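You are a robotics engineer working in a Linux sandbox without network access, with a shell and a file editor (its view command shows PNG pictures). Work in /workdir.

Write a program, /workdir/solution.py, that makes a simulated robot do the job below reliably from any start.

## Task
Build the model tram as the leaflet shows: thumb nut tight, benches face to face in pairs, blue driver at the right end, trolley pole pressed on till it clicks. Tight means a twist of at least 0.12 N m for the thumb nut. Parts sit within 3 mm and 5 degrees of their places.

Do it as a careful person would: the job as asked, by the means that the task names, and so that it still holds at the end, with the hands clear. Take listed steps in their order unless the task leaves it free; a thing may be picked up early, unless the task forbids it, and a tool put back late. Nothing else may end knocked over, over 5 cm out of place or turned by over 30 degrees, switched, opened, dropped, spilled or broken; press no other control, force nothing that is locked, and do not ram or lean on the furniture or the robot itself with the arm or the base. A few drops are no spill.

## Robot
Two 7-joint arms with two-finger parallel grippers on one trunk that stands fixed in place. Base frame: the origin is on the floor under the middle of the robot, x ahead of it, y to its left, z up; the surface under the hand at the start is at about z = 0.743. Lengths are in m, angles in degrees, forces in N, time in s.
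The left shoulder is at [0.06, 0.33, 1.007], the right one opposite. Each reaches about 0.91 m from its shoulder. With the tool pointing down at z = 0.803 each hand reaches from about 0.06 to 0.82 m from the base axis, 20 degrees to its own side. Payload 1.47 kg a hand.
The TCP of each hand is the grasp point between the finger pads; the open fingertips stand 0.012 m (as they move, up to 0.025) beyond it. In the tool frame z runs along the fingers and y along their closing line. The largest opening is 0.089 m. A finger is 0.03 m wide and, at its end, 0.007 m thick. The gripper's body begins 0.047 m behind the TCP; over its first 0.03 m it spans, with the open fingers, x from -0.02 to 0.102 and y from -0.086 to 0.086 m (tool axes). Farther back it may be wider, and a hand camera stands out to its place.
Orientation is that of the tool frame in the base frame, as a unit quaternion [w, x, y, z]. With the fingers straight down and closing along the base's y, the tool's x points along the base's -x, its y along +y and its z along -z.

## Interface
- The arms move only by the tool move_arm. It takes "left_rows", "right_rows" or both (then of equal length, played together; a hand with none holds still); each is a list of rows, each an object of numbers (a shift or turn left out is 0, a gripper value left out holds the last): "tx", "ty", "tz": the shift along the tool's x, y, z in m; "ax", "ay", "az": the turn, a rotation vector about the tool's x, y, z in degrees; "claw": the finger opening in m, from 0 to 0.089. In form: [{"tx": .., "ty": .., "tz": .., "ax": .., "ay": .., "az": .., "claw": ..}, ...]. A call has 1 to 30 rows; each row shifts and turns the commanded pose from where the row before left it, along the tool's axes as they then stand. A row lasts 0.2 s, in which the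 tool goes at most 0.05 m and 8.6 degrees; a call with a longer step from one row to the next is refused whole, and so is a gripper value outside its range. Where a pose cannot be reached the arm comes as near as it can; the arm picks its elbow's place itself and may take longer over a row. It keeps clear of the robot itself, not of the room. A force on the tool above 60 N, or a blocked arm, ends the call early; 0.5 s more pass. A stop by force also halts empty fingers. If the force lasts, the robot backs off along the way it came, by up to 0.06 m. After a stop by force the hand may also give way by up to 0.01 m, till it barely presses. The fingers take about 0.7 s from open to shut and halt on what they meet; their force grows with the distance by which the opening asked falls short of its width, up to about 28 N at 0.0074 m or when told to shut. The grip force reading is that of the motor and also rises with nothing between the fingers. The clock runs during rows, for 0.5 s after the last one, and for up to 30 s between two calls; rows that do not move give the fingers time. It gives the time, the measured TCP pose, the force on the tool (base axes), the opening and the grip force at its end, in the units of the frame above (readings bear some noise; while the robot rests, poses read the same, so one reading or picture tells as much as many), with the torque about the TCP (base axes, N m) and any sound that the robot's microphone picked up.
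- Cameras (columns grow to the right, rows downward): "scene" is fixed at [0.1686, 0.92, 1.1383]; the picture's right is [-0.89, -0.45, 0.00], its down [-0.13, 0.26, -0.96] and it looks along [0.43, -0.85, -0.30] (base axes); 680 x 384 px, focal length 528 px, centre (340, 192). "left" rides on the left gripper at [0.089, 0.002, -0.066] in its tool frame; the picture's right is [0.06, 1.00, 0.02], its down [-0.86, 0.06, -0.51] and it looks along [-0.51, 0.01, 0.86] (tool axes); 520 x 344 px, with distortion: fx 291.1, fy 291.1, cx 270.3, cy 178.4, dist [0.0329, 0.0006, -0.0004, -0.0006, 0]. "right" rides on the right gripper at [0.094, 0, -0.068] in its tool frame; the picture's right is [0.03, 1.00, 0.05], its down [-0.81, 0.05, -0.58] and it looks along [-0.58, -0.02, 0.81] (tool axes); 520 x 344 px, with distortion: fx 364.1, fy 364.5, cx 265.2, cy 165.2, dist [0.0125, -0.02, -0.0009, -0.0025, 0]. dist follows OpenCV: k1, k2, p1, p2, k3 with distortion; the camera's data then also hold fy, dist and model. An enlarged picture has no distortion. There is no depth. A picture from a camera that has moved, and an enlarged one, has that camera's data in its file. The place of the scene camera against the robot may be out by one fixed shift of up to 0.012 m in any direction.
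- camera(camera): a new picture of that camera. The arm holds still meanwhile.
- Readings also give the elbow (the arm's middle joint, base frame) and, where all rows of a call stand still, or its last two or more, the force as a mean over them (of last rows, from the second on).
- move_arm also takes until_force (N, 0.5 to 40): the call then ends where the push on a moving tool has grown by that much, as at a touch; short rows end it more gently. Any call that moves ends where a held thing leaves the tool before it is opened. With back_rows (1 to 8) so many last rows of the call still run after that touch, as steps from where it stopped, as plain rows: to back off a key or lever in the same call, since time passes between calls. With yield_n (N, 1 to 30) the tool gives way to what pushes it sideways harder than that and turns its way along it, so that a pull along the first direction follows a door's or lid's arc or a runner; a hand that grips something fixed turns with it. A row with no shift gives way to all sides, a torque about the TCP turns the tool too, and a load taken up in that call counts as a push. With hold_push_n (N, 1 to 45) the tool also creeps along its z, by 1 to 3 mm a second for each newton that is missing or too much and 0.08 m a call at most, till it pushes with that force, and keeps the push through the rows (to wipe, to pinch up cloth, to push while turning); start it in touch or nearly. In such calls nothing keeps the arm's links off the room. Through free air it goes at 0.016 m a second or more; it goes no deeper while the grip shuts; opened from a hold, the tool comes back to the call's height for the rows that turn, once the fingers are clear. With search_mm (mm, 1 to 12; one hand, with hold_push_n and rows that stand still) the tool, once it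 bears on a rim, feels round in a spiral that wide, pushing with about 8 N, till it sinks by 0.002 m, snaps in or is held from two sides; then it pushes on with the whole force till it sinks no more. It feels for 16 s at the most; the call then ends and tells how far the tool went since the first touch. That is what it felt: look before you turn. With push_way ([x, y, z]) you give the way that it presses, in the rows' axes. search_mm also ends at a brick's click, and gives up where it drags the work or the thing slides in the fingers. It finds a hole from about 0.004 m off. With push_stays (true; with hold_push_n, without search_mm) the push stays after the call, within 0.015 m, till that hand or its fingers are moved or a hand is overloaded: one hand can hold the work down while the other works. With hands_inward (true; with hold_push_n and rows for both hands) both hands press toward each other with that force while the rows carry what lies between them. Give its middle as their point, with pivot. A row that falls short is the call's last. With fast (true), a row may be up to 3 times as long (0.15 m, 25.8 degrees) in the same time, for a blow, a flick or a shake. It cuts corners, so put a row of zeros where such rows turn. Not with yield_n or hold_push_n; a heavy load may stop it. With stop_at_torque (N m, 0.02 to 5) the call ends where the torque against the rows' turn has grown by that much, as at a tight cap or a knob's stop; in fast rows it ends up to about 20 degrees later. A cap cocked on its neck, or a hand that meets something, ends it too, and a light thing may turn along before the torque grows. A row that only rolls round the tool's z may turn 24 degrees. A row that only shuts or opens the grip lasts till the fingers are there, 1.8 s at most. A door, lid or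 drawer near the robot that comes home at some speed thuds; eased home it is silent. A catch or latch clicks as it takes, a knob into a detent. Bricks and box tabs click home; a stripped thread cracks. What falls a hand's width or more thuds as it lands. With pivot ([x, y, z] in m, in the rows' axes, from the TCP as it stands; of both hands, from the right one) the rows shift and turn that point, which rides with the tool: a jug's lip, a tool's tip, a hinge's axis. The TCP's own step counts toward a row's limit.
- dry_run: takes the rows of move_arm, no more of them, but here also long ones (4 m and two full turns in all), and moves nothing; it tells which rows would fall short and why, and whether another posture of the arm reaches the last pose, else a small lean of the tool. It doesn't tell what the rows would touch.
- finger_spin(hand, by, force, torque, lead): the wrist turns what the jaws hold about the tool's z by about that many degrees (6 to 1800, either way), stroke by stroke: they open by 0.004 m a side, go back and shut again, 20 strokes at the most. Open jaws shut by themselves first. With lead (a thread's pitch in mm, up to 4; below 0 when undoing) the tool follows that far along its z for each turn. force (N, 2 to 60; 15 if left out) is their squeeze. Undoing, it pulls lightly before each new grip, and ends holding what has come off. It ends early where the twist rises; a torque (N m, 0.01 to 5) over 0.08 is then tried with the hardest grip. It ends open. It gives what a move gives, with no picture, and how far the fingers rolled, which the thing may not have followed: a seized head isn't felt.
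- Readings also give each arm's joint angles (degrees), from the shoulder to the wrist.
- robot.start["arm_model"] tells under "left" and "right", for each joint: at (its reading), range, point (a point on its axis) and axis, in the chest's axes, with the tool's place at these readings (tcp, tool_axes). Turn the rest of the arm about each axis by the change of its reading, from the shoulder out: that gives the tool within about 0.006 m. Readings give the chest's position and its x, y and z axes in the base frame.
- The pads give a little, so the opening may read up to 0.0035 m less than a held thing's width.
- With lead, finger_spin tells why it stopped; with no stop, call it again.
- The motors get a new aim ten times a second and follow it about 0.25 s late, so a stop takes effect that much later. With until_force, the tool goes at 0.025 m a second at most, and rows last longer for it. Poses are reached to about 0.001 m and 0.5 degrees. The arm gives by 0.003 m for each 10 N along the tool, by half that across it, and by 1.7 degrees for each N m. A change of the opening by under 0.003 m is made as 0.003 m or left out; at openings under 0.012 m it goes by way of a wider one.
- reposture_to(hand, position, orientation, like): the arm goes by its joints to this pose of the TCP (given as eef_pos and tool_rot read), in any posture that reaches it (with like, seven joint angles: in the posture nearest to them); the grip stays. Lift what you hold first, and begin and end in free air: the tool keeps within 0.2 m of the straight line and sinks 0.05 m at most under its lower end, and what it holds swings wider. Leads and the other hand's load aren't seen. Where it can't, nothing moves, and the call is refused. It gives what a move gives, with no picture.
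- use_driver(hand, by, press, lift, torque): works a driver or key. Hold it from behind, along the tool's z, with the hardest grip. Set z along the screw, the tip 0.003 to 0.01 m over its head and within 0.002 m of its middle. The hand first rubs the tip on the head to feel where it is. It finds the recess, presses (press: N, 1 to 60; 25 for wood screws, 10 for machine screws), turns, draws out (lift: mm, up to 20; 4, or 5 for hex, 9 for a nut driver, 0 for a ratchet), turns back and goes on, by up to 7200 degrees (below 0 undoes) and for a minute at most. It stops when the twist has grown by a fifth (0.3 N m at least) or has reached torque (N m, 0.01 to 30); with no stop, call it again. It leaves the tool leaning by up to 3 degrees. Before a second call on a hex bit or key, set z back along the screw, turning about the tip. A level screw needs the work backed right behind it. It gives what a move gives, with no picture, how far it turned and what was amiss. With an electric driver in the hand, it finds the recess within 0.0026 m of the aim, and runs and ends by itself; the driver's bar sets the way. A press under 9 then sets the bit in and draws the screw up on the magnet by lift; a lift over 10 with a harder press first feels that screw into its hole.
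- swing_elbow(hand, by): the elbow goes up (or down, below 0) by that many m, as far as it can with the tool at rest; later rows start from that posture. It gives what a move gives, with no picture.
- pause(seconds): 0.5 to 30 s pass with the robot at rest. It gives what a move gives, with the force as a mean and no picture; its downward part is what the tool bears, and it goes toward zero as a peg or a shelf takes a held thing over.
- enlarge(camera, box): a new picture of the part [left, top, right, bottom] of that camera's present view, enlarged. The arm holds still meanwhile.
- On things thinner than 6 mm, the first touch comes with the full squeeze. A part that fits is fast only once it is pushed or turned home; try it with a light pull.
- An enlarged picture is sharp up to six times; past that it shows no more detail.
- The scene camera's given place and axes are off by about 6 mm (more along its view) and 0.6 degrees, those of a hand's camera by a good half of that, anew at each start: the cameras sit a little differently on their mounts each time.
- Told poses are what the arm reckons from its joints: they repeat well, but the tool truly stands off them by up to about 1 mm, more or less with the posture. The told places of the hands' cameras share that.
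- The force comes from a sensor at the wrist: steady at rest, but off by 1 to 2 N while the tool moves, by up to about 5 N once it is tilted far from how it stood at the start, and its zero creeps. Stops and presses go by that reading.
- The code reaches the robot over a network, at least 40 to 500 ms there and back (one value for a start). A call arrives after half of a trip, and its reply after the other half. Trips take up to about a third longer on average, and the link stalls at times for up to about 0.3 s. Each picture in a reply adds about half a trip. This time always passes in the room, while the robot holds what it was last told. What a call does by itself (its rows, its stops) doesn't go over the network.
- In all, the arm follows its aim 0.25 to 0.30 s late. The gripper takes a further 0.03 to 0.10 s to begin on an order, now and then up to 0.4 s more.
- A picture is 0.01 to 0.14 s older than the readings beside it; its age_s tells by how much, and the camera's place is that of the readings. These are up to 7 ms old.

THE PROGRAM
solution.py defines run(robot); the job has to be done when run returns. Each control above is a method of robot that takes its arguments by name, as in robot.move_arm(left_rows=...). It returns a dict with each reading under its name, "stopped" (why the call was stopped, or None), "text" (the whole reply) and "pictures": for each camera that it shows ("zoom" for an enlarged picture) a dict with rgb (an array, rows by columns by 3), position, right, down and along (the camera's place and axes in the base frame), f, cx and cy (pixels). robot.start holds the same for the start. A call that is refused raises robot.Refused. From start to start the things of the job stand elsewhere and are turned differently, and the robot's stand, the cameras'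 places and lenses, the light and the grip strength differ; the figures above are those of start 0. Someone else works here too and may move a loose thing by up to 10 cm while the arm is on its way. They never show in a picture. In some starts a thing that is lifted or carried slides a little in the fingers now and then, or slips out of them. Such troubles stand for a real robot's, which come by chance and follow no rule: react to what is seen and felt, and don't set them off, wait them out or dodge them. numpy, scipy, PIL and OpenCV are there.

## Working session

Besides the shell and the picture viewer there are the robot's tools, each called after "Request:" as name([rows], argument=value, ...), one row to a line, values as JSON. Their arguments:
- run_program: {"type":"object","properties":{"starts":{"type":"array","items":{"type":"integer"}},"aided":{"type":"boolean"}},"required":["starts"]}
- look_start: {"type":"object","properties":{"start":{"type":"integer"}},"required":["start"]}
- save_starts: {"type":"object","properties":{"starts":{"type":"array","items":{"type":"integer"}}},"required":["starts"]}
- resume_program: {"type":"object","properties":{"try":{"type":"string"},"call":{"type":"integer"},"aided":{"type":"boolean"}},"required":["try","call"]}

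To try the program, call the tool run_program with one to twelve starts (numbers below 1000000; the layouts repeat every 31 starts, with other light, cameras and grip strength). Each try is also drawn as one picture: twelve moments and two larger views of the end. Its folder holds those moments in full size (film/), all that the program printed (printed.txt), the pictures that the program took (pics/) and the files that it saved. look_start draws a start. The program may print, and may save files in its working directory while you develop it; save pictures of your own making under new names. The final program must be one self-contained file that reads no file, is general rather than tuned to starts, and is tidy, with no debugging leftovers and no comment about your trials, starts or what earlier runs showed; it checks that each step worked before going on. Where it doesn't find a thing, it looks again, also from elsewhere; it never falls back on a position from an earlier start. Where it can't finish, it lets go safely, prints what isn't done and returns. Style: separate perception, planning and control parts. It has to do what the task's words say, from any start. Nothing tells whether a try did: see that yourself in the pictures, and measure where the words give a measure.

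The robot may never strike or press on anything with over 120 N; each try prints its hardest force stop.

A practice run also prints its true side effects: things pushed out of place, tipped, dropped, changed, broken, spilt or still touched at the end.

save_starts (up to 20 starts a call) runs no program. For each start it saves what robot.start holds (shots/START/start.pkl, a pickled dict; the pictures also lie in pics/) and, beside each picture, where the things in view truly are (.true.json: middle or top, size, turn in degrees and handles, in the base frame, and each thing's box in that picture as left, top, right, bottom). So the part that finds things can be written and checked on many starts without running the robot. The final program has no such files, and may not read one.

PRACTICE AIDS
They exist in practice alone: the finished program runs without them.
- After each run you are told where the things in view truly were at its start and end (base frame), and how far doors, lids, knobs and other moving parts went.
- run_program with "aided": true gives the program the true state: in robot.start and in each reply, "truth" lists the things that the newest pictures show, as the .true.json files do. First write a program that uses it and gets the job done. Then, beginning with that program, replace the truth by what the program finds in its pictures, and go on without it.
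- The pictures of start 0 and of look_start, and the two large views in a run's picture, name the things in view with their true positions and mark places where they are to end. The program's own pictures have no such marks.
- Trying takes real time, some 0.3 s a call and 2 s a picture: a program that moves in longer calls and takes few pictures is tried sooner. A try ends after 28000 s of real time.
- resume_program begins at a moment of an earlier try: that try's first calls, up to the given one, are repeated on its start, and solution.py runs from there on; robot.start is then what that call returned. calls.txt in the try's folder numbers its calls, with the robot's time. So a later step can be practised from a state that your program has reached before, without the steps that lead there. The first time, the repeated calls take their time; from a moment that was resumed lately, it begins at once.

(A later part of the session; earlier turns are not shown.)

View /workdir/runs/065_start198/film.png

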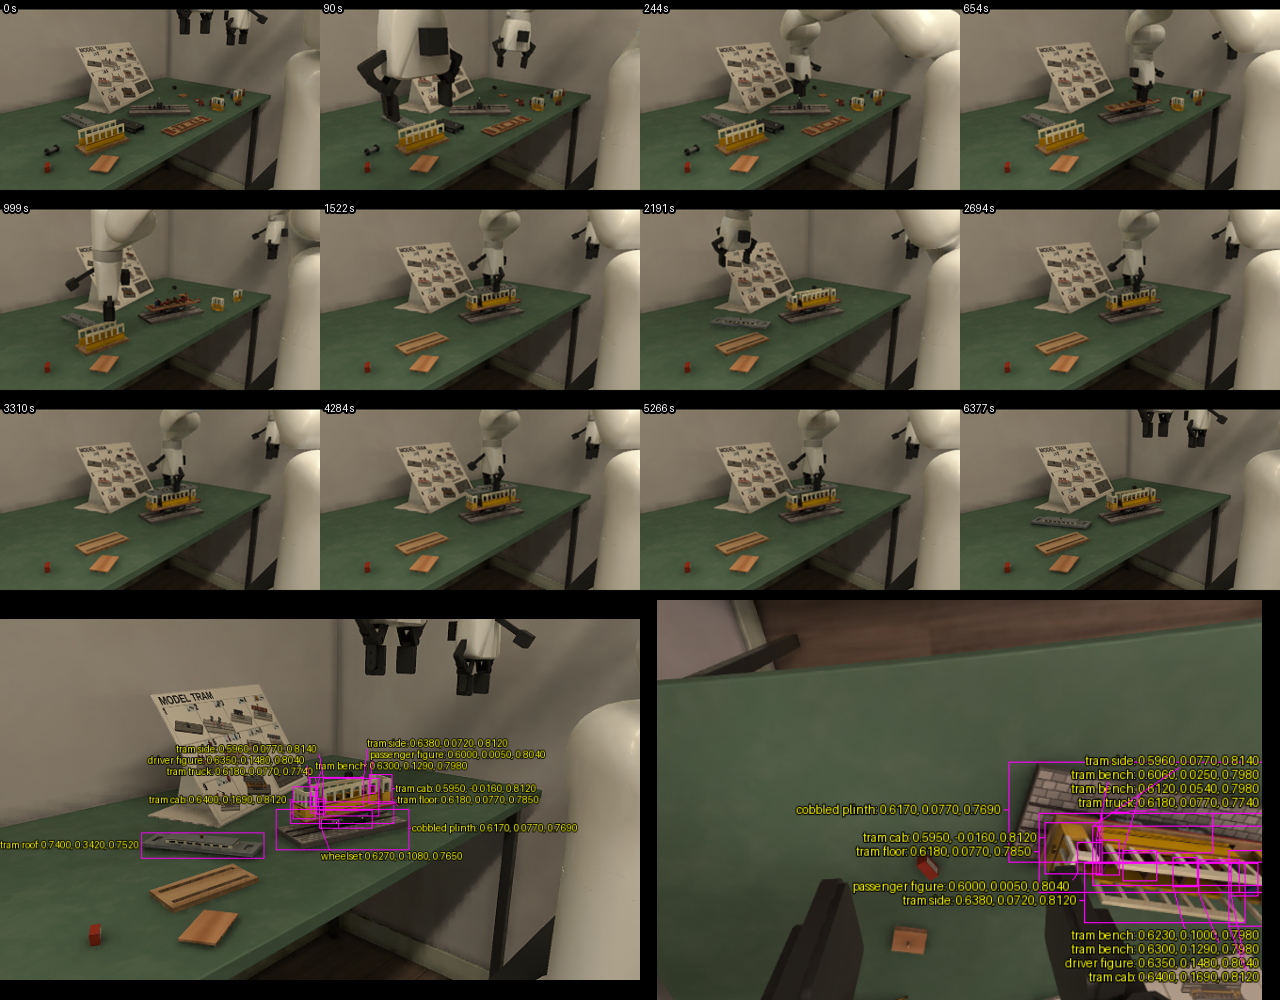

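```bash
cd /workdir && ls runs/065_start198 && ls runs/065_start198/pics | wc -l && cat src/i_hands.py
```

```text
calls.txt
film
film.png
pics
printed.txt
solution.py
1008


# ======================================================================================
# Control: taking, handing over, setting down and building in
# ======================================================================================

class Hands:
    """Carries out plans, checking each step by touch and by sight."""
    STROKE, PITCH = 240.0, 1.0
    ASTRIDE, SQUARE, OFF_BOTTOM = 9.0, 0.7, 0.5
    PECKS = [0.45 * np.sqrt(k) * apply(turn(Z * 137.5 * k), X)[:2] for k in range(20)]
    PECKS_ASLANT = [(x, 0) for x in (0, 0, 1.1, -1.1, 2.2, -2.2)]

    def __init__(self, rig, eyes, world):
        self.rig, self.eyes, self.world = rig, eyes, world

    def take(self, plan):
        arm = self._approach(plan, plan.width + SPREAD)
        self._grasp(arm, plan)
        self.world.loose.remove(plan.body)
        arm.follow([shift(z=14) @ arm.aim], 5)
        return arm

    def slide(self, plan):
        arm, way = self._approach(plan, 0), shift(*(plan.goal - plan.body.pose)[:2, 3])
        self._come_down(arm, plan)
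        self.world.loose.remove(plan.body)
        if plan.manner == 'pushing':
            arm.feel(way @ arm.pose, 4, 6)
        else:
            arm.bear_down(5, [{}] * 4 + rows_through(arm.aim, [way @ arm.aim], 3))
        self._back_off(arm)

    def draw_model(self, plan):
        arm = self.rig.use(plan.side)
        arm.set_opening(plan.width + SPREAD)
        self.rig.reach(arm, plan.tool @ BACKED_OFF)
        self._grasp(arm, plan)
        start, arm.load = arm.pose, None
        arm.feel(shift(*(plan.goal - plan.body.pose)[:2, 3]) @ start, 4, 15)
        self.world.move_model(plan.body, shift(*(arm.pose - start)[:2, 3]) @ plan.body.pose)
        self._let_go(arm)
        self.eyes.find_model()

    def _approach(self, plan, opening):
        """Brings a hand before the body of a plan and takes a last look at that; returns the arm."""
        arm, expected = self.rig.use(plan.side), plan.tool
        arm.set_opening(opening)
        self.rig.reach(arm, expected @ BACKED_OFF)
        self.eyes.locate(arm, plan.body)
        if norm(gap(plan.tool, expected)) > 7:
            raise Changed(f'the {plan.body.kind} lies a little differently')
        return arm

    def _come_down(self, arm, plan):
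        tool = plan.tool
        arm.settle(tool @ BACKED_OFF, 1)
        touched = arm.feel(tool @ shift(z=-5), 5) or arm.feel(tool, 1.5)
        if touched and norm(gap(arm.pose, tool)[:3]) > 3:
            self._back_off(arm)
            raise Setback(f'the fingers met something on their way to the {plan.body.kind}')
        if touched:
            arm.follow([shift(z=1.5) @ arm.aim])

    def _grasp(self, arm, plan):
        body, tool = plan.body, plan.tool
        self._come_down(arm, plan)
        arm.set_opening(0)
        arm.width = max(arm.opening, 4) if plan.manner == 'rough' else plan.width
        if not arm.holds():
            self._let_go(arm)
            raise Setback(f'the fingers did not close on the {body.kind}')
        nominal = inv(plan.grip)
        arm.load = body.at(nudge(nominal, gap(inv(arm.pose) @ tool, np.eye(4)) * (1, 0, 1, 0, 1, 0), np.zeros(3)))
        arm.load.examined = True

    def _back_off(self, arm):
        arm.follow([within_reach(arm.aim @ BACKED_OFF, arm.side)], 12)

    def _let_go(self, arm):
        arm.load = None
        arm.set_opening(arm.width + 10)
        self._back_off(arm)

    def hand_over(self, giver, plan):
        """Lets the other hand take the held part, and returns that arm."""
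        onward, taker = plan.onward, self.rig.arms[plan.onward.side]
        self.eyes.check_load(giver, [giver.picture(giver.carried.surroundings(10))])
        self.rig.reach(giver, plan.goal @ inv(giver.load.pose))
        taker.set_opening(onward.width + SPREAD)
        self.rig.reach(taker, giver.carried.pose @ onward.grip @ BACKED_OFF, [giver.hand, giver.carried])
        views = [arm.picture(giver.carried.surroundings(10)) for arm in (giver, taker)]
        views[1].fingers += views[0].fingers
        self.eyes.check_load(giver, views)
        self._grasp(taker, replace(onward, body=giver.carried))
        self._let_go(giver)
        giver.follow([STEP_ASIDE[giver.side] @ giver.aim])
        self.rig.park(giver)
        self.eyes.check_load(taker, [taker.picture(taker.carried.surroundings(5))], HANDED_OVER)
        return taker

    def set_down(self, arm, plan):
        """Stands the held part on the table; if it was turned over, it will be looked at again."""
        goal = plan.goal
        self.rig.reach(arm, shift(z=22) @ goal @ inv(arm.load.pose))
        self.eyes.check_load(arm, [arm.picture(arm.carried.surroundings(10))])
        arm.settle(shift(z=10) @ goal @ inv(arm.load.pose), 1)
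        body = self._lower(arm, goal)
        body.examined = True
        if goal[2, :3] @ plan.body.pose[2, :3] < 0.999:
            self.eyes.doubt(body)

    def put_away(self, arm, on_the_spot=False):
        """Frees a hand of a part that may have turned in it, feeling its way down from well above the table."""
        arm.load.examined = False
        if not on_the_spot:
            goals = Planner(self.world, arm.carried).set_downs(arm)
            self.rig.reach_any(arm, (shift(z=40) @ goal @ inv(arm.load.pose) for goal in goals))
        return self._lower(arm, shift(z=self.world.table.level - arm.carried.hull[:, 2].min()) @ arm.carried.pose)

    def _lower(self, arm, goal):
        arm.feel(shift(z=-5) @ goal @ inv(arm.load.pose), 1.5, 3)
        body = arm.load.at(shift(*(arm.carried.pose - goal)[:2, 3]) @ goal)
        self.world.note(body)
        self._let_go(arm)
        return body

    def build_in(self, arm, seat, plan):
        """Brings the held part over its seat, lowers it in and lets go."""
        if seat.kind == 'pole':
            self.rig.listen()
        likeness = inv(plan.ending)
        arm.load.pose = arm.load.pose @ likeness
        self.rig.reach_any(arm, easiest_first(lookouts(self.world, seat) @ inv(arm.load.pose), arm.side))
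        self.eyes.line_up(arm, seat, True)
        if not is_grip_usable(seat.kind, gap(arm.load.pose, inv(plan.grip) @ likeness)):
            raise Setback(f'the {seat.name} slid too far in the fingers')
        entry = best_entry(arm, self.world.place_of(seat))
        hover = self._tool_over(arm, seat, seat.depth + 4, slanted(entry, (-1.5, -1.5)))
        arm.settle(shift(z=arm.pose[2, 3] - hover[2, 3]) @ hover, 1)
        if arm.feel(hover, 4):
            raise Setback(f'the {seat.name} met something above its place')
        self._insert(arm, seat, entry)
        if seat.kind == 'nut':
            return self._tighten(arm, seat)
        self.world.fill(seat)
        self.world.unchecked.append(seat)
        self._let_go(arm)
        if seat.kind == 'pole' and not self.rig.clicked:
            self.eyes.check_heading(arm, seat)
        self.eyes.check_seated(arm, seat)
        self.world.unchecked.remove(seat)

    def _tool_over(self, arm, seat, height, slant=np.eye(4)):
        return shift(z=height) @ self.world.place_of(seat) @ slant @ inv(arm.load.pose)

    def _height(self, arm, seat):
        return arm.carried.pose[2, 3] - self.world.place_of(seat)[2, 3]

    def _insert(self, arm, seat, entry):
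        """Lowers the part till it bears, at slightly different spots till it sinks as far as it goes without force."""
        for attempt, (x, y) in enumerate(self.PECKS_ASLANT if entry else self.PECKS):
            if entry or attempt % 5 == 0:
                self.eyes.line_up(arm, seat, False)
            if entry:
                self._slip_in(arm, seat, entry, 2.5 if attempt else 1.5, shift(x, y))
            else:
                arm.settle(self._tool_over(arm, seat, seat.depth + 3, shift(x, y)), 2)
            arm.feel(self._tool_over(arm, seat, 3 if seat.kind == 'pole' else -5, shift(x, y)), 1.5)
            if self._height(arm, seat) < LOOSE_HEIGHTS.get(seat.kind, 0) + 2.7:
                return
            arm.follow([shift(z=4) @ arm.aim])
            if entry and attempt in (0, 3):
                self._feel_rim(arm, seat)
        raise Setback(f'the {seat.name} does not go in')

    def _feel_rim(self, arm, seat):
        """Stands the held part on the rim of its pocket, to learn how far it has slid along the fingers."""
        aside = shift(y=2.5)
        arm.follow([shift(z=4) @ arm.aim])
        arm.settle(self._tool_over(arm, seat, self._height(arm, seat), aside), 1)
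        if arm.feel(self._tool_over(arm, seat, 0, aside), 1.5):
            arm.load.pose = inv(arm.pose) @ shift(z=seat.depth - self._height(arm, seat)) @ arm.carried.pose
        arm.follow([shift(z=4) @ arm.aim])

    def _slip_in(self, arm, seat, entry, leeway, aside):
        """Dips a corner of the foot into its pocket, then slides it to each wall in turn and rights it there."""
        offsets, shares = [-leeway, -leeway], [1, 1]
        slants = [aside @ slanted(entry, offsets)]
        dipped = self._tool_over(arm, seat, 0, slants[0])
        arm.settle(shift(z=seat.depth + 2.5) @ dipped, 1)
        arm.feel(shift(z=self.OFF_BOTTOM) @ dipped, 1.2, 3)
        height = max(self.OFF_BOTTOM, arm.pose[2, 3] - dipped[2, 3] - 1)
        for k in range(len(entry)):
            for offsets[k], shares[k] in ((leeway / 2, 1), (leeway, 0), (0, 0)):
                slants.append(aside @ slanted(entry, offsets, shares))
        arm.follow([nudge(self._tool_over(arm, seat, height, slant), arm.offset) for slant in slants], 1)

    def _tighten(self, arm, seat):
        """Screws the nut tight while the other hand keeps the plinth from turning along."""
        helper = self._hold_down(arm)
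        if self._screw_down(arm, seat):
            self.world.fill(seat)
            with contextlib.suppress(Setback):
                self._square_floor(arm, helper)
        with contextlib.suppress(Setback):
            self._let_go(arm)
            helper.follow([shift(z=10) @ helper.aim], 5)
            self._back_off(helper)
            self.rig.park(arm)
            self.eyes.find_model()
        if seat.name not in self.world.model:
            raise GiveUp('the thumb nut does not get tight')

    def _hold_down(self, turning):
        helper = self.rig.arms[OTHER[turning.side]]
        helper.set_opening(0)
        tools = holding_down(self.world, helper.side)
        self.rig.reach_any(helper, (shift(z=10) @ tool @ BACKED_OFF for tool in tools), [turning.hand])
        helper.settle(helper.aim @ inv(BACKED_OFF), 1)
        if not helper.feel(shift(z=-16) @ helper.pose, 1.5):
            raise Setback('the plinth was not felt')
        helper.bear_down(14, [{}] * 12, push_stays=True)
        return helper

    def _screw_down(self, arm, seat):
        """Turns the nut down its post stroke by stroke, and tells whether it got tight."""
        height = min(self._height(arm, seat), LOOSE_HEIGHTS['nut'])
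        for _ in range(20):
            with contextlib.suppress(Setback):
                arm.set_opening(arm.width + 10)
                arm.twist(30 * round((arm.roll - self.STROKE / 2) / 30), 23)
                way = self.world.place_of(seat)[:3, 3] + Z * height - arm.carried.pose[:3, 3]
                arm.settle(shift(*way) @ arm.pose, 1)
                roll, unloaded = arm.roll, arm.torque[2]
                arm.set_opening(0)
                arm.twist(self.STROKE, 6 if height < 1.5 else 20, stop_at_torque=0.12)
                height = max(0.0, height - self.PITCH * (roll - arm.roll) / 360)
                if height < 2.5 and (arm.stopped or arm.torque[2] - unloaded > 0.08) \
                        and self._draw_tight(arm, unloaded):
                    return True
        return False

    def _draw_tight(self, arm, unloaded):
        """Turns on in small steps till the nut bears a twist well over the one asked for, as read at rest."""
        for twist in np.linspace(0.2, 0.15, 20):
            if arm.roll < -140:
                break
            arm.twist(4, 2)
            if arm.torque[2] - unloaded > twist:
                return True
        return False

    def _square_floor(self, arm, helper):
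        """Turns the floor back in line with the plinth if screwing has skewed it, and draws the nut tight again."""
        floor, (grips, _), on_nut = self.world.model['floor'], seating_grips('floor'), arm.pose
        grip = min(grips.poses, key=lambda grip: abs(Posture(floor.pose @ grip, arm.side).roll))
        plan, arm.load = Plan(0, arm.side, floor, grip, grips.widths[0]), None
        arm.set_opening(plan.width + SPREAD)
        arm.twist(arm.roll - Posture(plan.tool, arm.side).roll, 23)
        skew = self.eyes.floor_skew(arm, helper)
        if abs(skew) < self.SQUARE:
            return
        self._come_down(arm, plan)
        for give in (0.3, 0.6, 0.9):
            if abs(skew) > self.SQUARE:
                arm.settle(plan.tool, 1)
                arm.set_opening(0)
                arm.twist(skew + np.sign(skew) * give, 1)
                arm.set_opening(plan.width + SPREAD)
                skew = self.eyes.floor_skew(arm, helper)
        flats = 30 * round(heading((inv(on_nut) @ arm.pose)[:, 0]) / 30)
        arm.settle(shift(*(floor.pose - on_nut)[:2, 3]) @ on_nut @ turn(Z * flats), 1)
        unloaded = arm.torque[2]
        arm.set_opening(0)
        self._draw_tight(arm, unloaded)

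    def press_on(self, seat):
        """Presses the pole with the fingertips astride its rod, and tells whether it has clicked."""
        if self.rig.clicked:
            return True
        top = self.world.place_of(seat) @ shift(z=POLE_BASE_HEIGHT + tip_length(self.ASTRIDE))
        tools = np.array([top @ turn(Z * flip) @ DOWN for flip in (0, 180)])
        arms = list(self.rig.arms.values())
        costs = np.array([[Posture(tool, arm.side).strain + norm(gap(tool, arm.pose)) / 100 for tool in tools]
                          for arm in arms])
        which, flip = np.unravel_index(costs.argmin(), costs.shape)
        arm, tool = self.rig.use(arms[which].side), tools[flip]
        self.rig.reach(arm, tool @ BACKED_OFF)
        arm.settle(shift(z=20) @ tool, 2)
        arm.set_opening(self.ASTRIDE)
        if not arm.feel(shift(z=-8) @ tool, 1.5):
            raise Setback('the trolley pole was not felt')
        arm.press_till_click((12, 20, 28, 36, 45, 45))
        self._back_off(arm)
        return self.rig.clicked
```

```bash
cd /workdir && sed -n 170,400p src/h_eyes.py
```

```text
            found = self._pin_down(body.kind, body.middle, 12, body)
            if not found:
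                self.refuted.append(body)
                self._give_up_on(body)
            body.pose = found.pose
        if body.kind in MARKS:
            self._read_mark(body)
        if body.kind == 'rack':
            self._check_slots(body)
        body.examined = True

    def _give_up_on(self, body):
        self.world.forget(body)
        raise Lost(f'the {body.kind} is not where it was', body.kind, body.middle)

    def _fit_or_forget(self, body, views, freedom, reach):
        fit = Fit(body, views, self.world.known(body), freedom, reach)
        paints, _ = Evidence(views[-1], self.world.known(body)).rate(fit.body)
        if fit.quality + paints < 1.15 or fit.quality < (0.45 if body.kind in self.doubted else 0.55):
            self._give_up_on(body)
        return fit.pose

    def _read_mark(self, body):
        arm = self.rig.nearest(body.middle)
        arm.open_wide()
        outward = heading(body.middle - shoulder(arm.side))
        for face in sorted(ENDS, key=lambda face: abs(abs(wrap(heading(face * body.pose[:3, 1]) - outward)) - 110)):
            self._look_at(arm, apply(body.pose, face * body.shape.high * Y), 240, heading(face * body.pose[:3, 1]), 0)
            view, others = arm.picture(body.surroundings(6)), self.world.known(body)
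            body.pose = self._fit_or_forget(body, [view], RESTING, 5)
            front, back = sorted((body.pose, body.pose @ ABOUT_FACE[body.kind]),
                                 key=lambda p: apply(inv(p), view.eye)[1])
            strength = mark_strength(view, body.at(front), others)
            if strength is not None:
                body.pose = Fit(body.at(front if strength > 0.3 else back), [view], others, RESTING, 2).pose
                return
        raise Setback(f'the front of the {body.kind} cannot be seen')

    def _check_slots(self, rack):
        arm = self.rig.nearest(rack.middle)
        arm.open_wide()
        outward = heading(rack.middle - shoulder(arm.side))
        self._look_at(arm, rack.middle, 260, outward + wrap(2 * (heading(rack.pose[:, 1]) - outward)) / 2, 0)
        self.world.forget(rack)
        evidence = Evidence(arm.picture(rack.surroundings(55)), self.world.known())
        best = max((Sighting([evidence], Body('rack', rack.pose, shape), reach=7)
                    for shape in VARIANTS['rack'] + VARIANTS['full rack']), key=lambda sighting: sighting.score)
        for body in best.body.members() if best.is_sound else ():
            body.examined = body.kind == 'rack'
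            self.world.note(body)

    def locate(self, arm, body):
        """Finds the exact pose of a loose body in front of the hand."""
        looks_round = body.kind in FIGURES and abs(body.pose[2, 2]) > 0.9
        freedom = RESTING * (1, 1, 1, 1, 1, 0.001 if looks_round else 1)
        body.pose = self._fit_or_forget(body, [arm.picture(body.surroundings(10))], freedom, 7)

    def find_model(self):
        """Looks for the model from high above, in case that it was moved."""
        self.world.ground_model()
        model, others = self.world.assembly('plinth', True)
        for arm in self._circle(model.middle, 420, ((0, 15), (50, 15), (-50, 15))):
            sighting = find_again(Evidence(arm.picture(), others), model)
            if sighting.is_sound:
                self.world.move_model(self.world.model['plinth'], sighting.body.pose)
                return
        raise Stuck('the model cannot be found', 'plinth')

    def check_load(self, arm, views, freedom=IN_FINGERS):
        """Finds how the held part sits in the fingers; it may have slid."""
        held, others, axes = arm.carried, self.world.known(), arm.pose[:3, :3]
        steady = Fit(held, views, others, freedom, 2, axes)
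        slid = Fit(held, views, others, SLIDING, 10, axes)
        best = slid if slid.quality > steady.quality + 0.08 else steady
        if best.quality < 0.35 or not arm.holds():
            raise Setback(f'the {held.kind} does not sit right in the fingers')
        arm.load.pose = inv(arm.pose) @ best.pose

    def line_up(self, arm, seat, first):
        """Finds, in the same pictures, the held part and what it goes on."""
        if first:
            self.world.ground_model()
        (base, others), held = self.world.assembly(seat.base), arm.carried
        views = [arm.picture()]
        if held.shape.radius < 50:
            views.append(arm.picture(np.vstack([held.hull, held.at(self.world.place_of(seat)).surroundings(8)])))
        self.check_load(arm, views)
        fit = Fit(base, views, [*others, arm.carried], *((NUDGED, 6) if first else (UNMOVED, 1.5)))
        if first and fit.quality < 0.55:
            raise Lost('the model is not where it was', 'plinth', base.middle)
        if first or fit.quality > 0.55 and seat.kind != 'pole':
            self.world.move_model(self.world.model[seat.base], fit.pose)
        if seat.kind == 'pole':
            arm.load.pose = inv(arm.pose) @ swivelled(views[-1], arm.carried)
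            self._find_pin(views[-1], arm.carried, 6 if first else 1)

    def _find_pin(self, view, pole, reach):
        """Shifts the model to where the roof's pin shows; the roof's grey edges are easily mistaken for shadows."""
        roof = self.world.model['roof']
        bare = Body('roof', roof.pose, Shape([solid for solid in roof.shape.solids if solid is not ROOF_PIN]))
        fit = Fit(Body('roof', roof.pose, Shape([ROOF_PIN])), [view], [bare, pole], SHIFTED, reach)
        if fit.quality > 0.7 and fit.count > 25:
            self.world.move_model(roof, fit.pose)

    def floor_skew(self, arm, helper):
        """Finds the floor and the plinth each by itself; returns the angle between them, zero if it does not show."""
        world, view = self.world, arm.picture()
        floor, plinth = (Fit(world.model[name], [view], [*world.known(world.model[name]), helper.hand], NUDGED, 6)
                         for name in ('floor', 'plinth'))
        if min(floor.quality, plinth.quality) < 0.6:
            return 0.0
        world.move_model(world.model['floor'], floor.pose)
        world.model['plinth'].pose = shift(*(floor.pose - plinth.pose)[:2, 3]) @ plinth.pose
        return wrap(heading(floor.pose[:, 0]) - heading(plinth.pose[:, 0]))

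    def check_heading(self, arm, seat):
        """Makes sure that the pole points along the roof; once it has clicked, it no longer turns."""
        pole = self.world.model[seat.name]
        view = arm.picture(pole.surroundings(15))
        fit = Fit(pole.at(shift(z=LOOSE_HEIGHTS['pole']) @ pole.pose), [view], self.world.known(pole), SEATED, 2)
        pose = swivelled(view, fit.body)
        if fit.quality > 0.5 and abs(gap(pose, pole.pose)[5]) > 2.2:
            self.world.loosen(seat).pose = pose
            raise Changed(f'the {seat.name} points aside')

    def check_seated(self, arm, seat):
        """Makes sure that a part which was let go sits in its place."""
        part = self.world.model[seat.name]
        if not self._is_seated(seat, [arm.picture(part.surroundings(20))]):
            self.find_model()
            if not self._is_seated_after_all(seat):
                del self.world.model[seat.name]
                raise Lost(f'the {seat.name} does not sit in its place', seat.kind, part.middle)

    def inspect_model(self):
        """Looks at the parts in doubt; strikes those that have left their seats from the model, and returns them."""
        world, whole = self.world, []
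        views = {seat: [] for seat in world.unchecked if seat.name in world.model}
        if views:
            world.ground_model()
            model, others = world.assembly('plinth', True)
            for arm in self._circle(model.middle, 290, ((90, 22), (-30, 8))):
                whole.append(arm.picture(model.hull))
                for seat in views:
                    views[seat].append(arm.picture(world.model[seat.name].surroundings(12)))
            world.move_model(world.model['plinth'], Fit(model, whole, others, NUDGED, 6).pose)
        doubtful = [seat for seat in views if self._is_amiss(world.model[seat.name], views[seat])]
        if doubtful:
            self.find_model()
        gone = [seat for seat in doubtful if not self._is_seated_after_all(seat)]
        world.unchecked = []
        return [world.model.pop(seat.name) for seat in gone]

    def _is_amiss(self, part, views):
        return not all(is_hidden(view, part, self.world.known(part)) for view in views) and not self._sits(part, views)

    def _is_seated_after_all(self, seat):
        part = self.world.model[seat.name]
        return self._is_seated(seat, [arm.picture(part.surroundings(20))
                                      for arm in self._circle(part.middle, 230, ((60, 10), (-60, 10)))])

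    def _is_seated(self, seat, views):
        world, part = self.world, self.world.model[seat.name]
        world.ground_model()
        base, others = world.assembly(seat.base, but=part)
        below = Fit(base, views, others, NUDGED, 4)
        if below.quality > 0.5 and below.count > 80:
            world.move_model(world.model[seat.base], below.pose)
        fit = self._sits(part, views)
        if fit:
            part.pose = shift(*fit.pose[:2, 3], part.pose[2, 3]) @ turn(Z * (heading(fit.pose[:, 1]) - 90))
        return bool(fit)

    def _sits(self, part, views):
        """The fit of a part of the model if views show it where it belongs, else None."""
        snug, free = (Fit(part, views, self.world.known(part), freedom, reach)
                      for freedom, reach in ((SEATED, 2), (LET_GO, 5)))
        fit = free if free.quality > snug.quality + 0.15 else snug
        return fit if fit.quality > 0.5 and sits_at(fit.body, part.pose) else None
```

```bash
cd /workdir && grep -n "def sits_at" -A14 src/*.py; grep -n "^SEATED\|^LET_GO\|^IN_FINGERS\|^SLIDING\|^NUDGED\|^UNMOVED\|^RESTING\|^HANDED\|^SHIFTED" src/*.py; sed -n 1,135p src/f_plan.py; head -c 600 runs/065_start198/calls.txt; cat dev/log.py
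```

```text
src/b_kit.py:223:def sits_at(body, place):
src/b_kit.py-224-    """Whether a part is well within the allowed distance and angle of a place."""
src/b_kit.py-225-    miss = gap(inv(place) @ body.pose, np.eye(4), body.shape.middle)
src/b_kit.py-226-    counted = (1, 1, 0) if body.kind in ROUND else (1, 0, 1) if body.kind == 'wheelset' else (1, 1, 1)
src/b_kit.py-227-    return norm(miss[:3]) < 2.5 and norm(miss[3:] * counted) < 4
src/b_kit.py-228-
src/b_kit.py-229-
src/b_kit.py-230-# Where a face tells a thing's front from its back: the marked strip and a plain one, as (xs, y, zs).
src/b_kit.py-231-MARKS = {
src/b_kit.py-232-    'plinth': ((np.linspace(-26, 26, 27), -55, (4, 6, 8)), (np.r_[-100:-40:4, 40:100:4], -55, (4, 6, 8))),
src/b_kit.py-233-    'side': ((np.linspace(-55, 55, 40), -3, (23.7, 24.7)), (np.linspace(-55, 55, 40), -3, (15, 18))),
src/b_kit.py-234-}
src/b_kit.py-235-ABOUT_FACE = {'plinth': turn(Z * 180), 'side': shift(y=-2) @ turn(Z * 180)}
src/b_kit.py-236-
src/b_kit.py-237-AROUND = [apply(turn(Z * angle), Y) for angle in range(0, 180, 30)]
src/c_fit.py:22:RESTING = np.array([20, 20, 0.15, 0.01, 0.01, 30])
src/c_fit.py:24:SEATED = np.array([1, 1, 0.4, 0.01, 0.01, 1])
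src/c_fit.py:25:NUDGED = np.array([5, 5, 0.4, 0.01, 0.01, 2])
src/c_fit.py:26:SHIFTED = np.array([3, 3, 0.1, 0.01, 0.01, 0.01])
src/c_fit.py:27:LET_GO = np.array([2, 2, 0.7, 2, 2, 4])
src/c_fit.py:28:UNMOVED = np.array([0.5, 0.5, 0.15, 0.01, 0.01, 0.15])
src/c_fit.py:29:IN_FINGERS = np.array([1.5, 0.4, 0.2, 0.2, 0.6, 0.3])
src/c_fit.py:30:HANDED_OVER = np.array([2, 0.4, 2, 1, 1.5, 1.5])
src/c_fit.py:31:SLIDING = np.array([10, 0.5, 10, 0.5, 15, 0.5])


# ======================================================================================
# Planning: grips, places to set things down, handovers and viewpoints
# ======================================================================================

SPREAD = 14.0
BACKED_OFF = shift(z=-45)
STEP_ASIDE = {side: shift(-30, 60 * outward, 30) for side, outward in SIDES.items()}


class World:
    """What is believed of the table: the loose things on it, and the parts built in, by seat name."""

    def __init__(self, table):
        self.table, self.loose, self.model = table, [], {}
        self.reserved, self.unchecked = [], []

    def bodies(self, but=None):
        return [body for body in [*self.loose, *self.model.values(), self.table.leaflet] if body and body is not but]

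    def known(self, but=None):
        return [body for body in self.bodies(but) if body.kind != 'stray']

    def terrain(self, but=None):
        return Terrain(self.table, self.bodies(but))

    def of_kind(self, kind):
        return [body for body in self.loose if body.kind == kind]

    def movable(self):
        return [body for body in self.loose if body.kind not in FIXTURES]

    def is_on_model(self, body):
        plinth = self.model['plinth']
        return (np.abs(apply(inv(plinth.pose), body.hull)[:, :2]) < plinth.shape.high[:2] - 2).all(1).any()

    def left_to_build(self, kind):
        return COUNTS[kind] - sum(body.kind == kind for body in self.model.values())

    def is_short_of(self, kind):
        return kind != 'full rack' and len(self.of_kind(kind)) < self.left_to_build(kind)

    def note(self, new):
        """Takes in a body that was seen, in place of any stray or smaller part that stood for it."""
        def stood_for_it(body):
            if body.kind == 'stray':
                return norm((body.middle - new.middle)[:2]) < body.shape.radius
            are_parts = body.kind not in FIXTURES and new.kind not in FIXTURES
            return new.is_same(body) or are_parts and body.shape.radius < new.shape.radius and body.penetrates(new)

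        self.loose = [body for body in self.loose if not stood_for_it(body)] + [new]

    def _with_rack(self, bodies):
        """Some bodies and, where one is the rack or stands in it, the rack and all that is in it."""
        def is_at(body, others):
            return any(norm((other.middle - body.middle)[:2]) < 30 for other in others)

        racks = [rack for rack in self.of_kind('rack') if is_at(rack, bodies)]
        return [body for body in self.loose if body in bodies or is_at(body, racks)]

    def forget(self, lost):
        gone = self._with_rack([lost])
        self.loose = [body for body in self.loose if body not in gone]

    def distrust(self, bodies):
        """Keeps some loose parts only as things in the way, till they are recognised anew; returns them."""
        unsure = self._with_rack(bodies)
        self.loose = [Body('stray', body.pose, body.shape) if body in unsure else body for body in self.loose]
        return bodies

    def place_of(self, seat):
        return self.model[seat.base].pose @ seat.pose

    def free_places(self, kind):
        return [self.place_of(seat) for seat in SEATS
                if seat.kind == kind and seat.name not in self.model and seat.base in self.model]

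    def fill(self, seat):
        self.model[seat.name] = Body(seat.kind, self.place_of(seat))

    def loosen(self, seat):
        """Counts a part that was built in as a loose one again, and returns it."""
        part = self.model.pop(seat.name)
        part.examined = True
        self.loose.append(part)
        return part

    def doubt_model(self):
        """Asks for a new look at the parts that could have been knocked out of their seats."""
        self.unchecked = [seat for seat in SEATS
                          if seat.name in self.model and SECURED_BY.get(seat.kind) not in self.model]

    def assembly(self, name, whole=False, but=None):
        """A part joined with those that sit on it, or with the whole model; and all other bodies."""
        base = self.model[name]
        names = [name, *[seat.name for seat in SEATS if whole or seat.base == name]]
        parts = [part for key, part in self.model.items() if key in names and part is not but]
        shape = Assembly([part.at(inv(base.pose) @ part.pose) for part in parts])
        return Body(base.kind, base.pose, shape), [body for body in self.known() if body not in parts]

    def move_model(self, part, pose):
        """Moves the whole model so that one of its parts gets a pose."""
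        change = pose @ inv(part.pose)
        for body in self.model.values():
            body.pose = change @ body.pose

    def ground_model(self):
        """Puts all of the model at its true height, so that errors in that do not add up from one fit to the next."""
        def lift(part, z):
            part.pose = shift(z=z - part.pose[2, 3]) @ part.pose

        lift(self.model['plinth'], self.table.level)
        for seat in SEATS:
            if seat.name in self.model:
                lift(self.model[seat.name], self.place_of(seat)[2, 3])


@dataclass
class Grips:
    """Tool poses in a part's frame, with the width held and a cost for each."""
    poses: np.ndarray
    widths: np.ndarray
    costs: np.ndarray

    def best(self, more_costs, count=None):
        """Some of the grips that stay possible with more costs, the cheapest first."""
        costs = self.costs + more_costs
        kept = cheapest(costs, count)
        return Grips(self.poses[kept], self.widths[kept], costs[kept])


@dataclass
class Plan:
    """An arm takes a body with a grip and brings it to its seat (ending) or to a goal: a free spot or the other hand.
1 0.1 s dry_run
2 2.1 s move_arm
3 4.0 s move_arm
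4 5.6 s move_arm
5 7.3 s move_arm
6 9.1 s move_arm
7 10.6 s move_arm
8 10.7 s dry_run
9 11.7 s move_arm
10 13.5 s reposture_to
11 15.3 s move_arm
12 17.0 s move_arm
13 18.8 s move_arm
14 20.8 s move_arm
15 23.1 s move_arm
16 25.5 s move_arm
17 27.2 s move_arm
18 27.4 s enlarge
19 28.2 s dry_run
20 29.2 s move_arm
21 30.8 s reposture_to
22 33.2 s move_arm
23 35.2 s move_arm
24 36.9 s move_arm
25 38.3 s move_arm
26 39.5 s reposture_to
27 41.3 s move_arm
28 42.8 s move_arm
29 42.9 s enlarge
30 43.8 s dry_run
31 45.4 s move_arm
32 46.8 s move_arm
3

# ---------------- dev logging ----------------
import pickle, time, traceback, sys, base64, zlib
np.set_printoptions(precision=2,suppress=True,linewidth=220)
_L={'n':0,'t':0,'views':[],'truth':{}}
def log(*a): print(f"[{_L['n']} {_L['t']:.0f}s]",*a,file=_L['f'],flush=True)
class Proxy:
    def __init__(s,r): s._r=r; s.start=r.start; s.Refused=r.Refused
    def __getattr__(s,name):
        def call(**k):
            _L['n']+=1
            try: r=getattr(s._r,name)(**k)
            except s.Refused as e: log('REFUSED',name,e); raise
            _L['t']=r.get('time_s',_L['t']); tr=r.get('truth'); _L['last']=r
            if tr: _L['truth']=tr; _L['truths'].append((_L['n'],tr))
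            std=('time_s','left_','right_','chest','truth','left joints allow','right joints allow')
            extra=[l for l in r['text'].splitlines() if l.strip() and not l.startswith(std)]
            if name in('finger_spin',) or name=='dry_run' and 'every row is in reach' not in r['text'] or name=='move_arm' and (r['stopped'] and 'until_force' not in k and 'stop_at_torque' not in k or any(w in ' '.join(extra) for w in ('heard','reach','left the','leant','search','slid'))): log('   <',name,' | '.join(extra)[:420])
            if name=='reposture_to': log('   reposture',k['hand'],np.round(k['like']),'from',_L['job'].rig.arms[k['hand']].joints.round(),'to',np.round(r[k['hand']+'_joint angles']),'miss',1000*(np.array(r[k['hand']+'_eef_pos'])-k['position']),extra)
            if 'right_elbow' in r: _L['elbow']=min(_L.get('elbow',0),r['right_elbow'][1])
            if 'hold_push_n' in k: log('   < pushed',k['hold_push_n'],*[(r[s+'_ft_force'],r[s+'_eef_pos'][2]) for s in SIDES if s+'_rows' in k])
            return r
        return call
def _wrap(cls,name,before=None,after=None):
    old=getattr(cls,name)
    def new(*a,**k):
        if before: before(*a,**k)
        r=old(*a,**k)
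        if after: after(r,*a,**k)
        return r
    setattr(cls,name,new)
def _pack(b): return b and (b.kind,b.pose,None if b.shape is SHAPES.get(b.kind) else [(s.points,s.paint) for s in b.shape.solids],b.examined)
def _unpack(p):
    if not p: return None
    b=Body(p[0],p[1],p[2] and Shape([Solid(*s) for s in p[2]])); b.examined=p[3]; return b
def _state(job):
    w=job.world; t=w.table
    return dict(loose=[_pack(b) for b in w.loose],model={k:_pack(b) for k,b in w.model.items()},reserved=[_pack(b) for b in w.reserved],table=(t.level,t.frame,t.low,t.high,_pack(t.leaflet)),
      arms={s:dict(aim=a.aim,correction=a.correction,green=a.green,load=_pack(a.load),width=a.width) for s,a in job.rig.arms.items()})
def _restore(job,st):
    w=job.world; t=w.table; w.loose=[_unpack(p) for p in st['loose']]; w.model={k:_unpack(p) for k,p in st['model'].items()}; w.reserved=[_unpack(p) for p in st['reserved']]
    t.level,t.frame,t.low,t.high,l=st['table']; t.leaflet=_unpack(l)
    for s,d in st['arms'].items(): job.rig.arms[s].home=shift(400,160*SIDES[s],1060)@DOWN; job.rig.arms[s].__dict__.update(d); job.rig.arms[s].load=_unpack(d['load'])
def _pic(v,a,*_):
    v.n=_L['n']; _L['views'].append(dict(n=v.n,side=a.side,f=v.f,cx=v.centre[0]+.5,cy=v.centre[1]+.5,pose=v.pose,tool=a.pose,opening=a.opening,green=v.green,tag=sys._getframe(2).f_code.co_name,state=_state(_L['job']),truth=_L['truth']))
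_wrap(Arm,'picture',after=_pic)
def _fit(r,f,body,views,*a,**k):
    who=sys._getframe(2).f_code.co_name
    if who!='__init__':
        g=gap(f.pose,body.pose,body.shape.middle); log(f'    fit {who} {body.kind} q={f.quality:.2f} n={f.count}',f.axes.T@g)
_wrap(Fit,'__init__',after=_fit)
_wrap(World,'note',before=lambda w,b: log('    note',b.kind,b.middle.round(),round(heading(b.pose[:,0])),b.pose[2,:3]))
_wrap(Job,'__init__',after=lambda r,j,*a: _L.update(job=j))
_wrap(Job,'move',before=lambda j,p,seat=None: p and log('PLAN',seat and seat.name,p.side,p.body.kind,p.body.middle.round(),f'cost {p.cost:.1f} w{p.width} lean {angle_between((p.body.pose@p.grip)[:3,2],-Z):.0f}','up',p.body.pose[2,:3].round(1),p.manner.upper() if p.manner!='exact' else 'seat' if p.goal is None else f'handover {p.goal[:3,3].round()}' if p.onward else f'{p.goal[:3,3].round()} {p.goal[2,:3].round(1)} to {angle_between((p.goal@p.grip)[:3,2],-Z):.0f}'))
_wrap(Job,'recover',before=lambda j,s: log('SETBACK',s[-1],len(s)))
_wrap(Job,'advance',before=lambda j,s: _L['states'].__setitem__(_L['n'],_state(j)))
_wrap(Hands,'_height',after=lambda r,h,a,s: log(f'  HEIGHT {s.name} {r:.2f} F',a.force,'T',a.torque,'off',apply(inv(h.world.place_of(s)),a.carried.pose[:3,3])))
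_wrap(Hands,'_grasp',after=lambda r,h,a,p: log(f'  grasp {a.opening:.1f}/{p.width}',gap(a.load.pose,inv(p.grip)),a.force))
_wrap(Arm,'settle',after=lambda r,a,g,t=3: t>1 and log('    settled',gap(a.pose,g),'offset',a.offset))
_wrap(Eyes,'_calibrate',after=lambda r,e,a,f: log('CAL',a.side,round(r,2),gap(a.correction,np.eye(4))))
_wrap(Table,'outline',after=lambda r,T: log('TABLE',round(heading(T.frame[:,0]),1),T.frame[:2,3],T.low,T.high,T.leaflet and T.leaflet.middle))
_wrap(Arm,'twist',before=lambda a,*_,**k: setattr(a,'_f',a.force),after=lambda r,a,an,*_,**k: (k or an==4) and log('    spun',a.pose[:3,3],round(a.opening,1),a._f,a.force,a.torque,a.roll,a.stopped and a.stopped[:17],_L['last'][OTHER[a.side]+'_ft_force']))
_wrap(Arm,'feel',after=lambda r,a,g,s,f=4: a.load and s<2 and log('    felt',r,f'{a.pose[2,3]-g[2,3]:.2f} above goal; xy',(a.pose-g)[:2,3],'F',a.force))
_wrap(Hands,'_slip_in',after=lambda r,h,a,s,e,l,_: log('    slipped in: F',a.force,'at',apply(inv(h.world.place_of(s)),a.carried.pose[:3,3])))
_wrap(Eyes,'_pin_down',after=lambda r,e,k,s,sp,kn=None: (log('  PIN',k,s.round(),round(sp),r and (r.middle.round(),r.pose[2,:3].round(2)),round(_L.get('score',0),2)),_L['pins'].append(([v['n'] for v in _L['views'][-3:]],k,s,sp,[_pack(b) for b in e.world.known(kn)],_pack(r)))))
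_wrap(Sighting,'__init__',after=lambda r,s,*a,**k: _L.update(score=s.score))
_wrap(Eyes,'inspect_model',before=lambda e:_L.update(insp=len(e.world.unchecked)),after=lambda r,e: _L['insp'] and log('INSPECTED',_L['insp'],[b.kind for b in r]))
_wrap(Eyes,'_is_seated_after_all',after=lambda r,e,s: log('SECOND LOOK',s.name,r))
_wrap(Hands,'_feel_rim',before=lambda h,a,s:_L.update(lp=a.load.pose),after=lambda r,h,a,s: log('RIM',s.name,gap(a.load.pose,_L['lp'])[:3]))
_wrap(World,'loosen',before=lambda w,s: log('LOOSEN',s.name))
_wrap(Eyes,'floor_skew',after=lambda r,*a: log(f'SKEW {r:.2f}'))
_ms=mark_strength
def mark_strength(*a):
    r=_ms(*a); log('    mark',a[1].kind,r); return r
_sw=swivelled
def swivelled(v,p):
    r=_sw(v,p); log('    swivel',gap(r,p.pose)[5],'to place',gap(r,_L['job'].world.place_of(SEATS[-1]))[5]); return r
_run=run
def run(robot):
    _L.update(f=open('log.txt','w'),states={},n=0,views=[],truths=[],pins=[]); t0=time.time()
    try:
        if 'STATE' in globals():
            _L['n']=STATE_N; job=Job(Proxy(robot)); _restore(job,pickle.loads(zlib.decompress(base64.b64decode(STATE))))
            if 'experiment' in globals(): experiment(job)
            else:
                try:
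                    job.assemble()
                except GiveUp as e: print('Giving up',e)
                job.finish()
        else: _run(Proxy(robot))
    except Exception:
        log(traceback.format_exc()); print(traceback.format_exc()[-1200:])
    finally:
        log('END real',round(time.time()-t0),'cpu',round(time.process_time()),'elbow',_L.get('elbow'),'MB',__import__('resource').getrusage(0).ru_maxrss>>10)
        pickle.dump(_L['views'],open('views.pkl','wb')); pickle.dump(_L['states'],open('states.pkl','wb')); pickle.dump(_L['pins'],open('pins.pkl','wb'))
```

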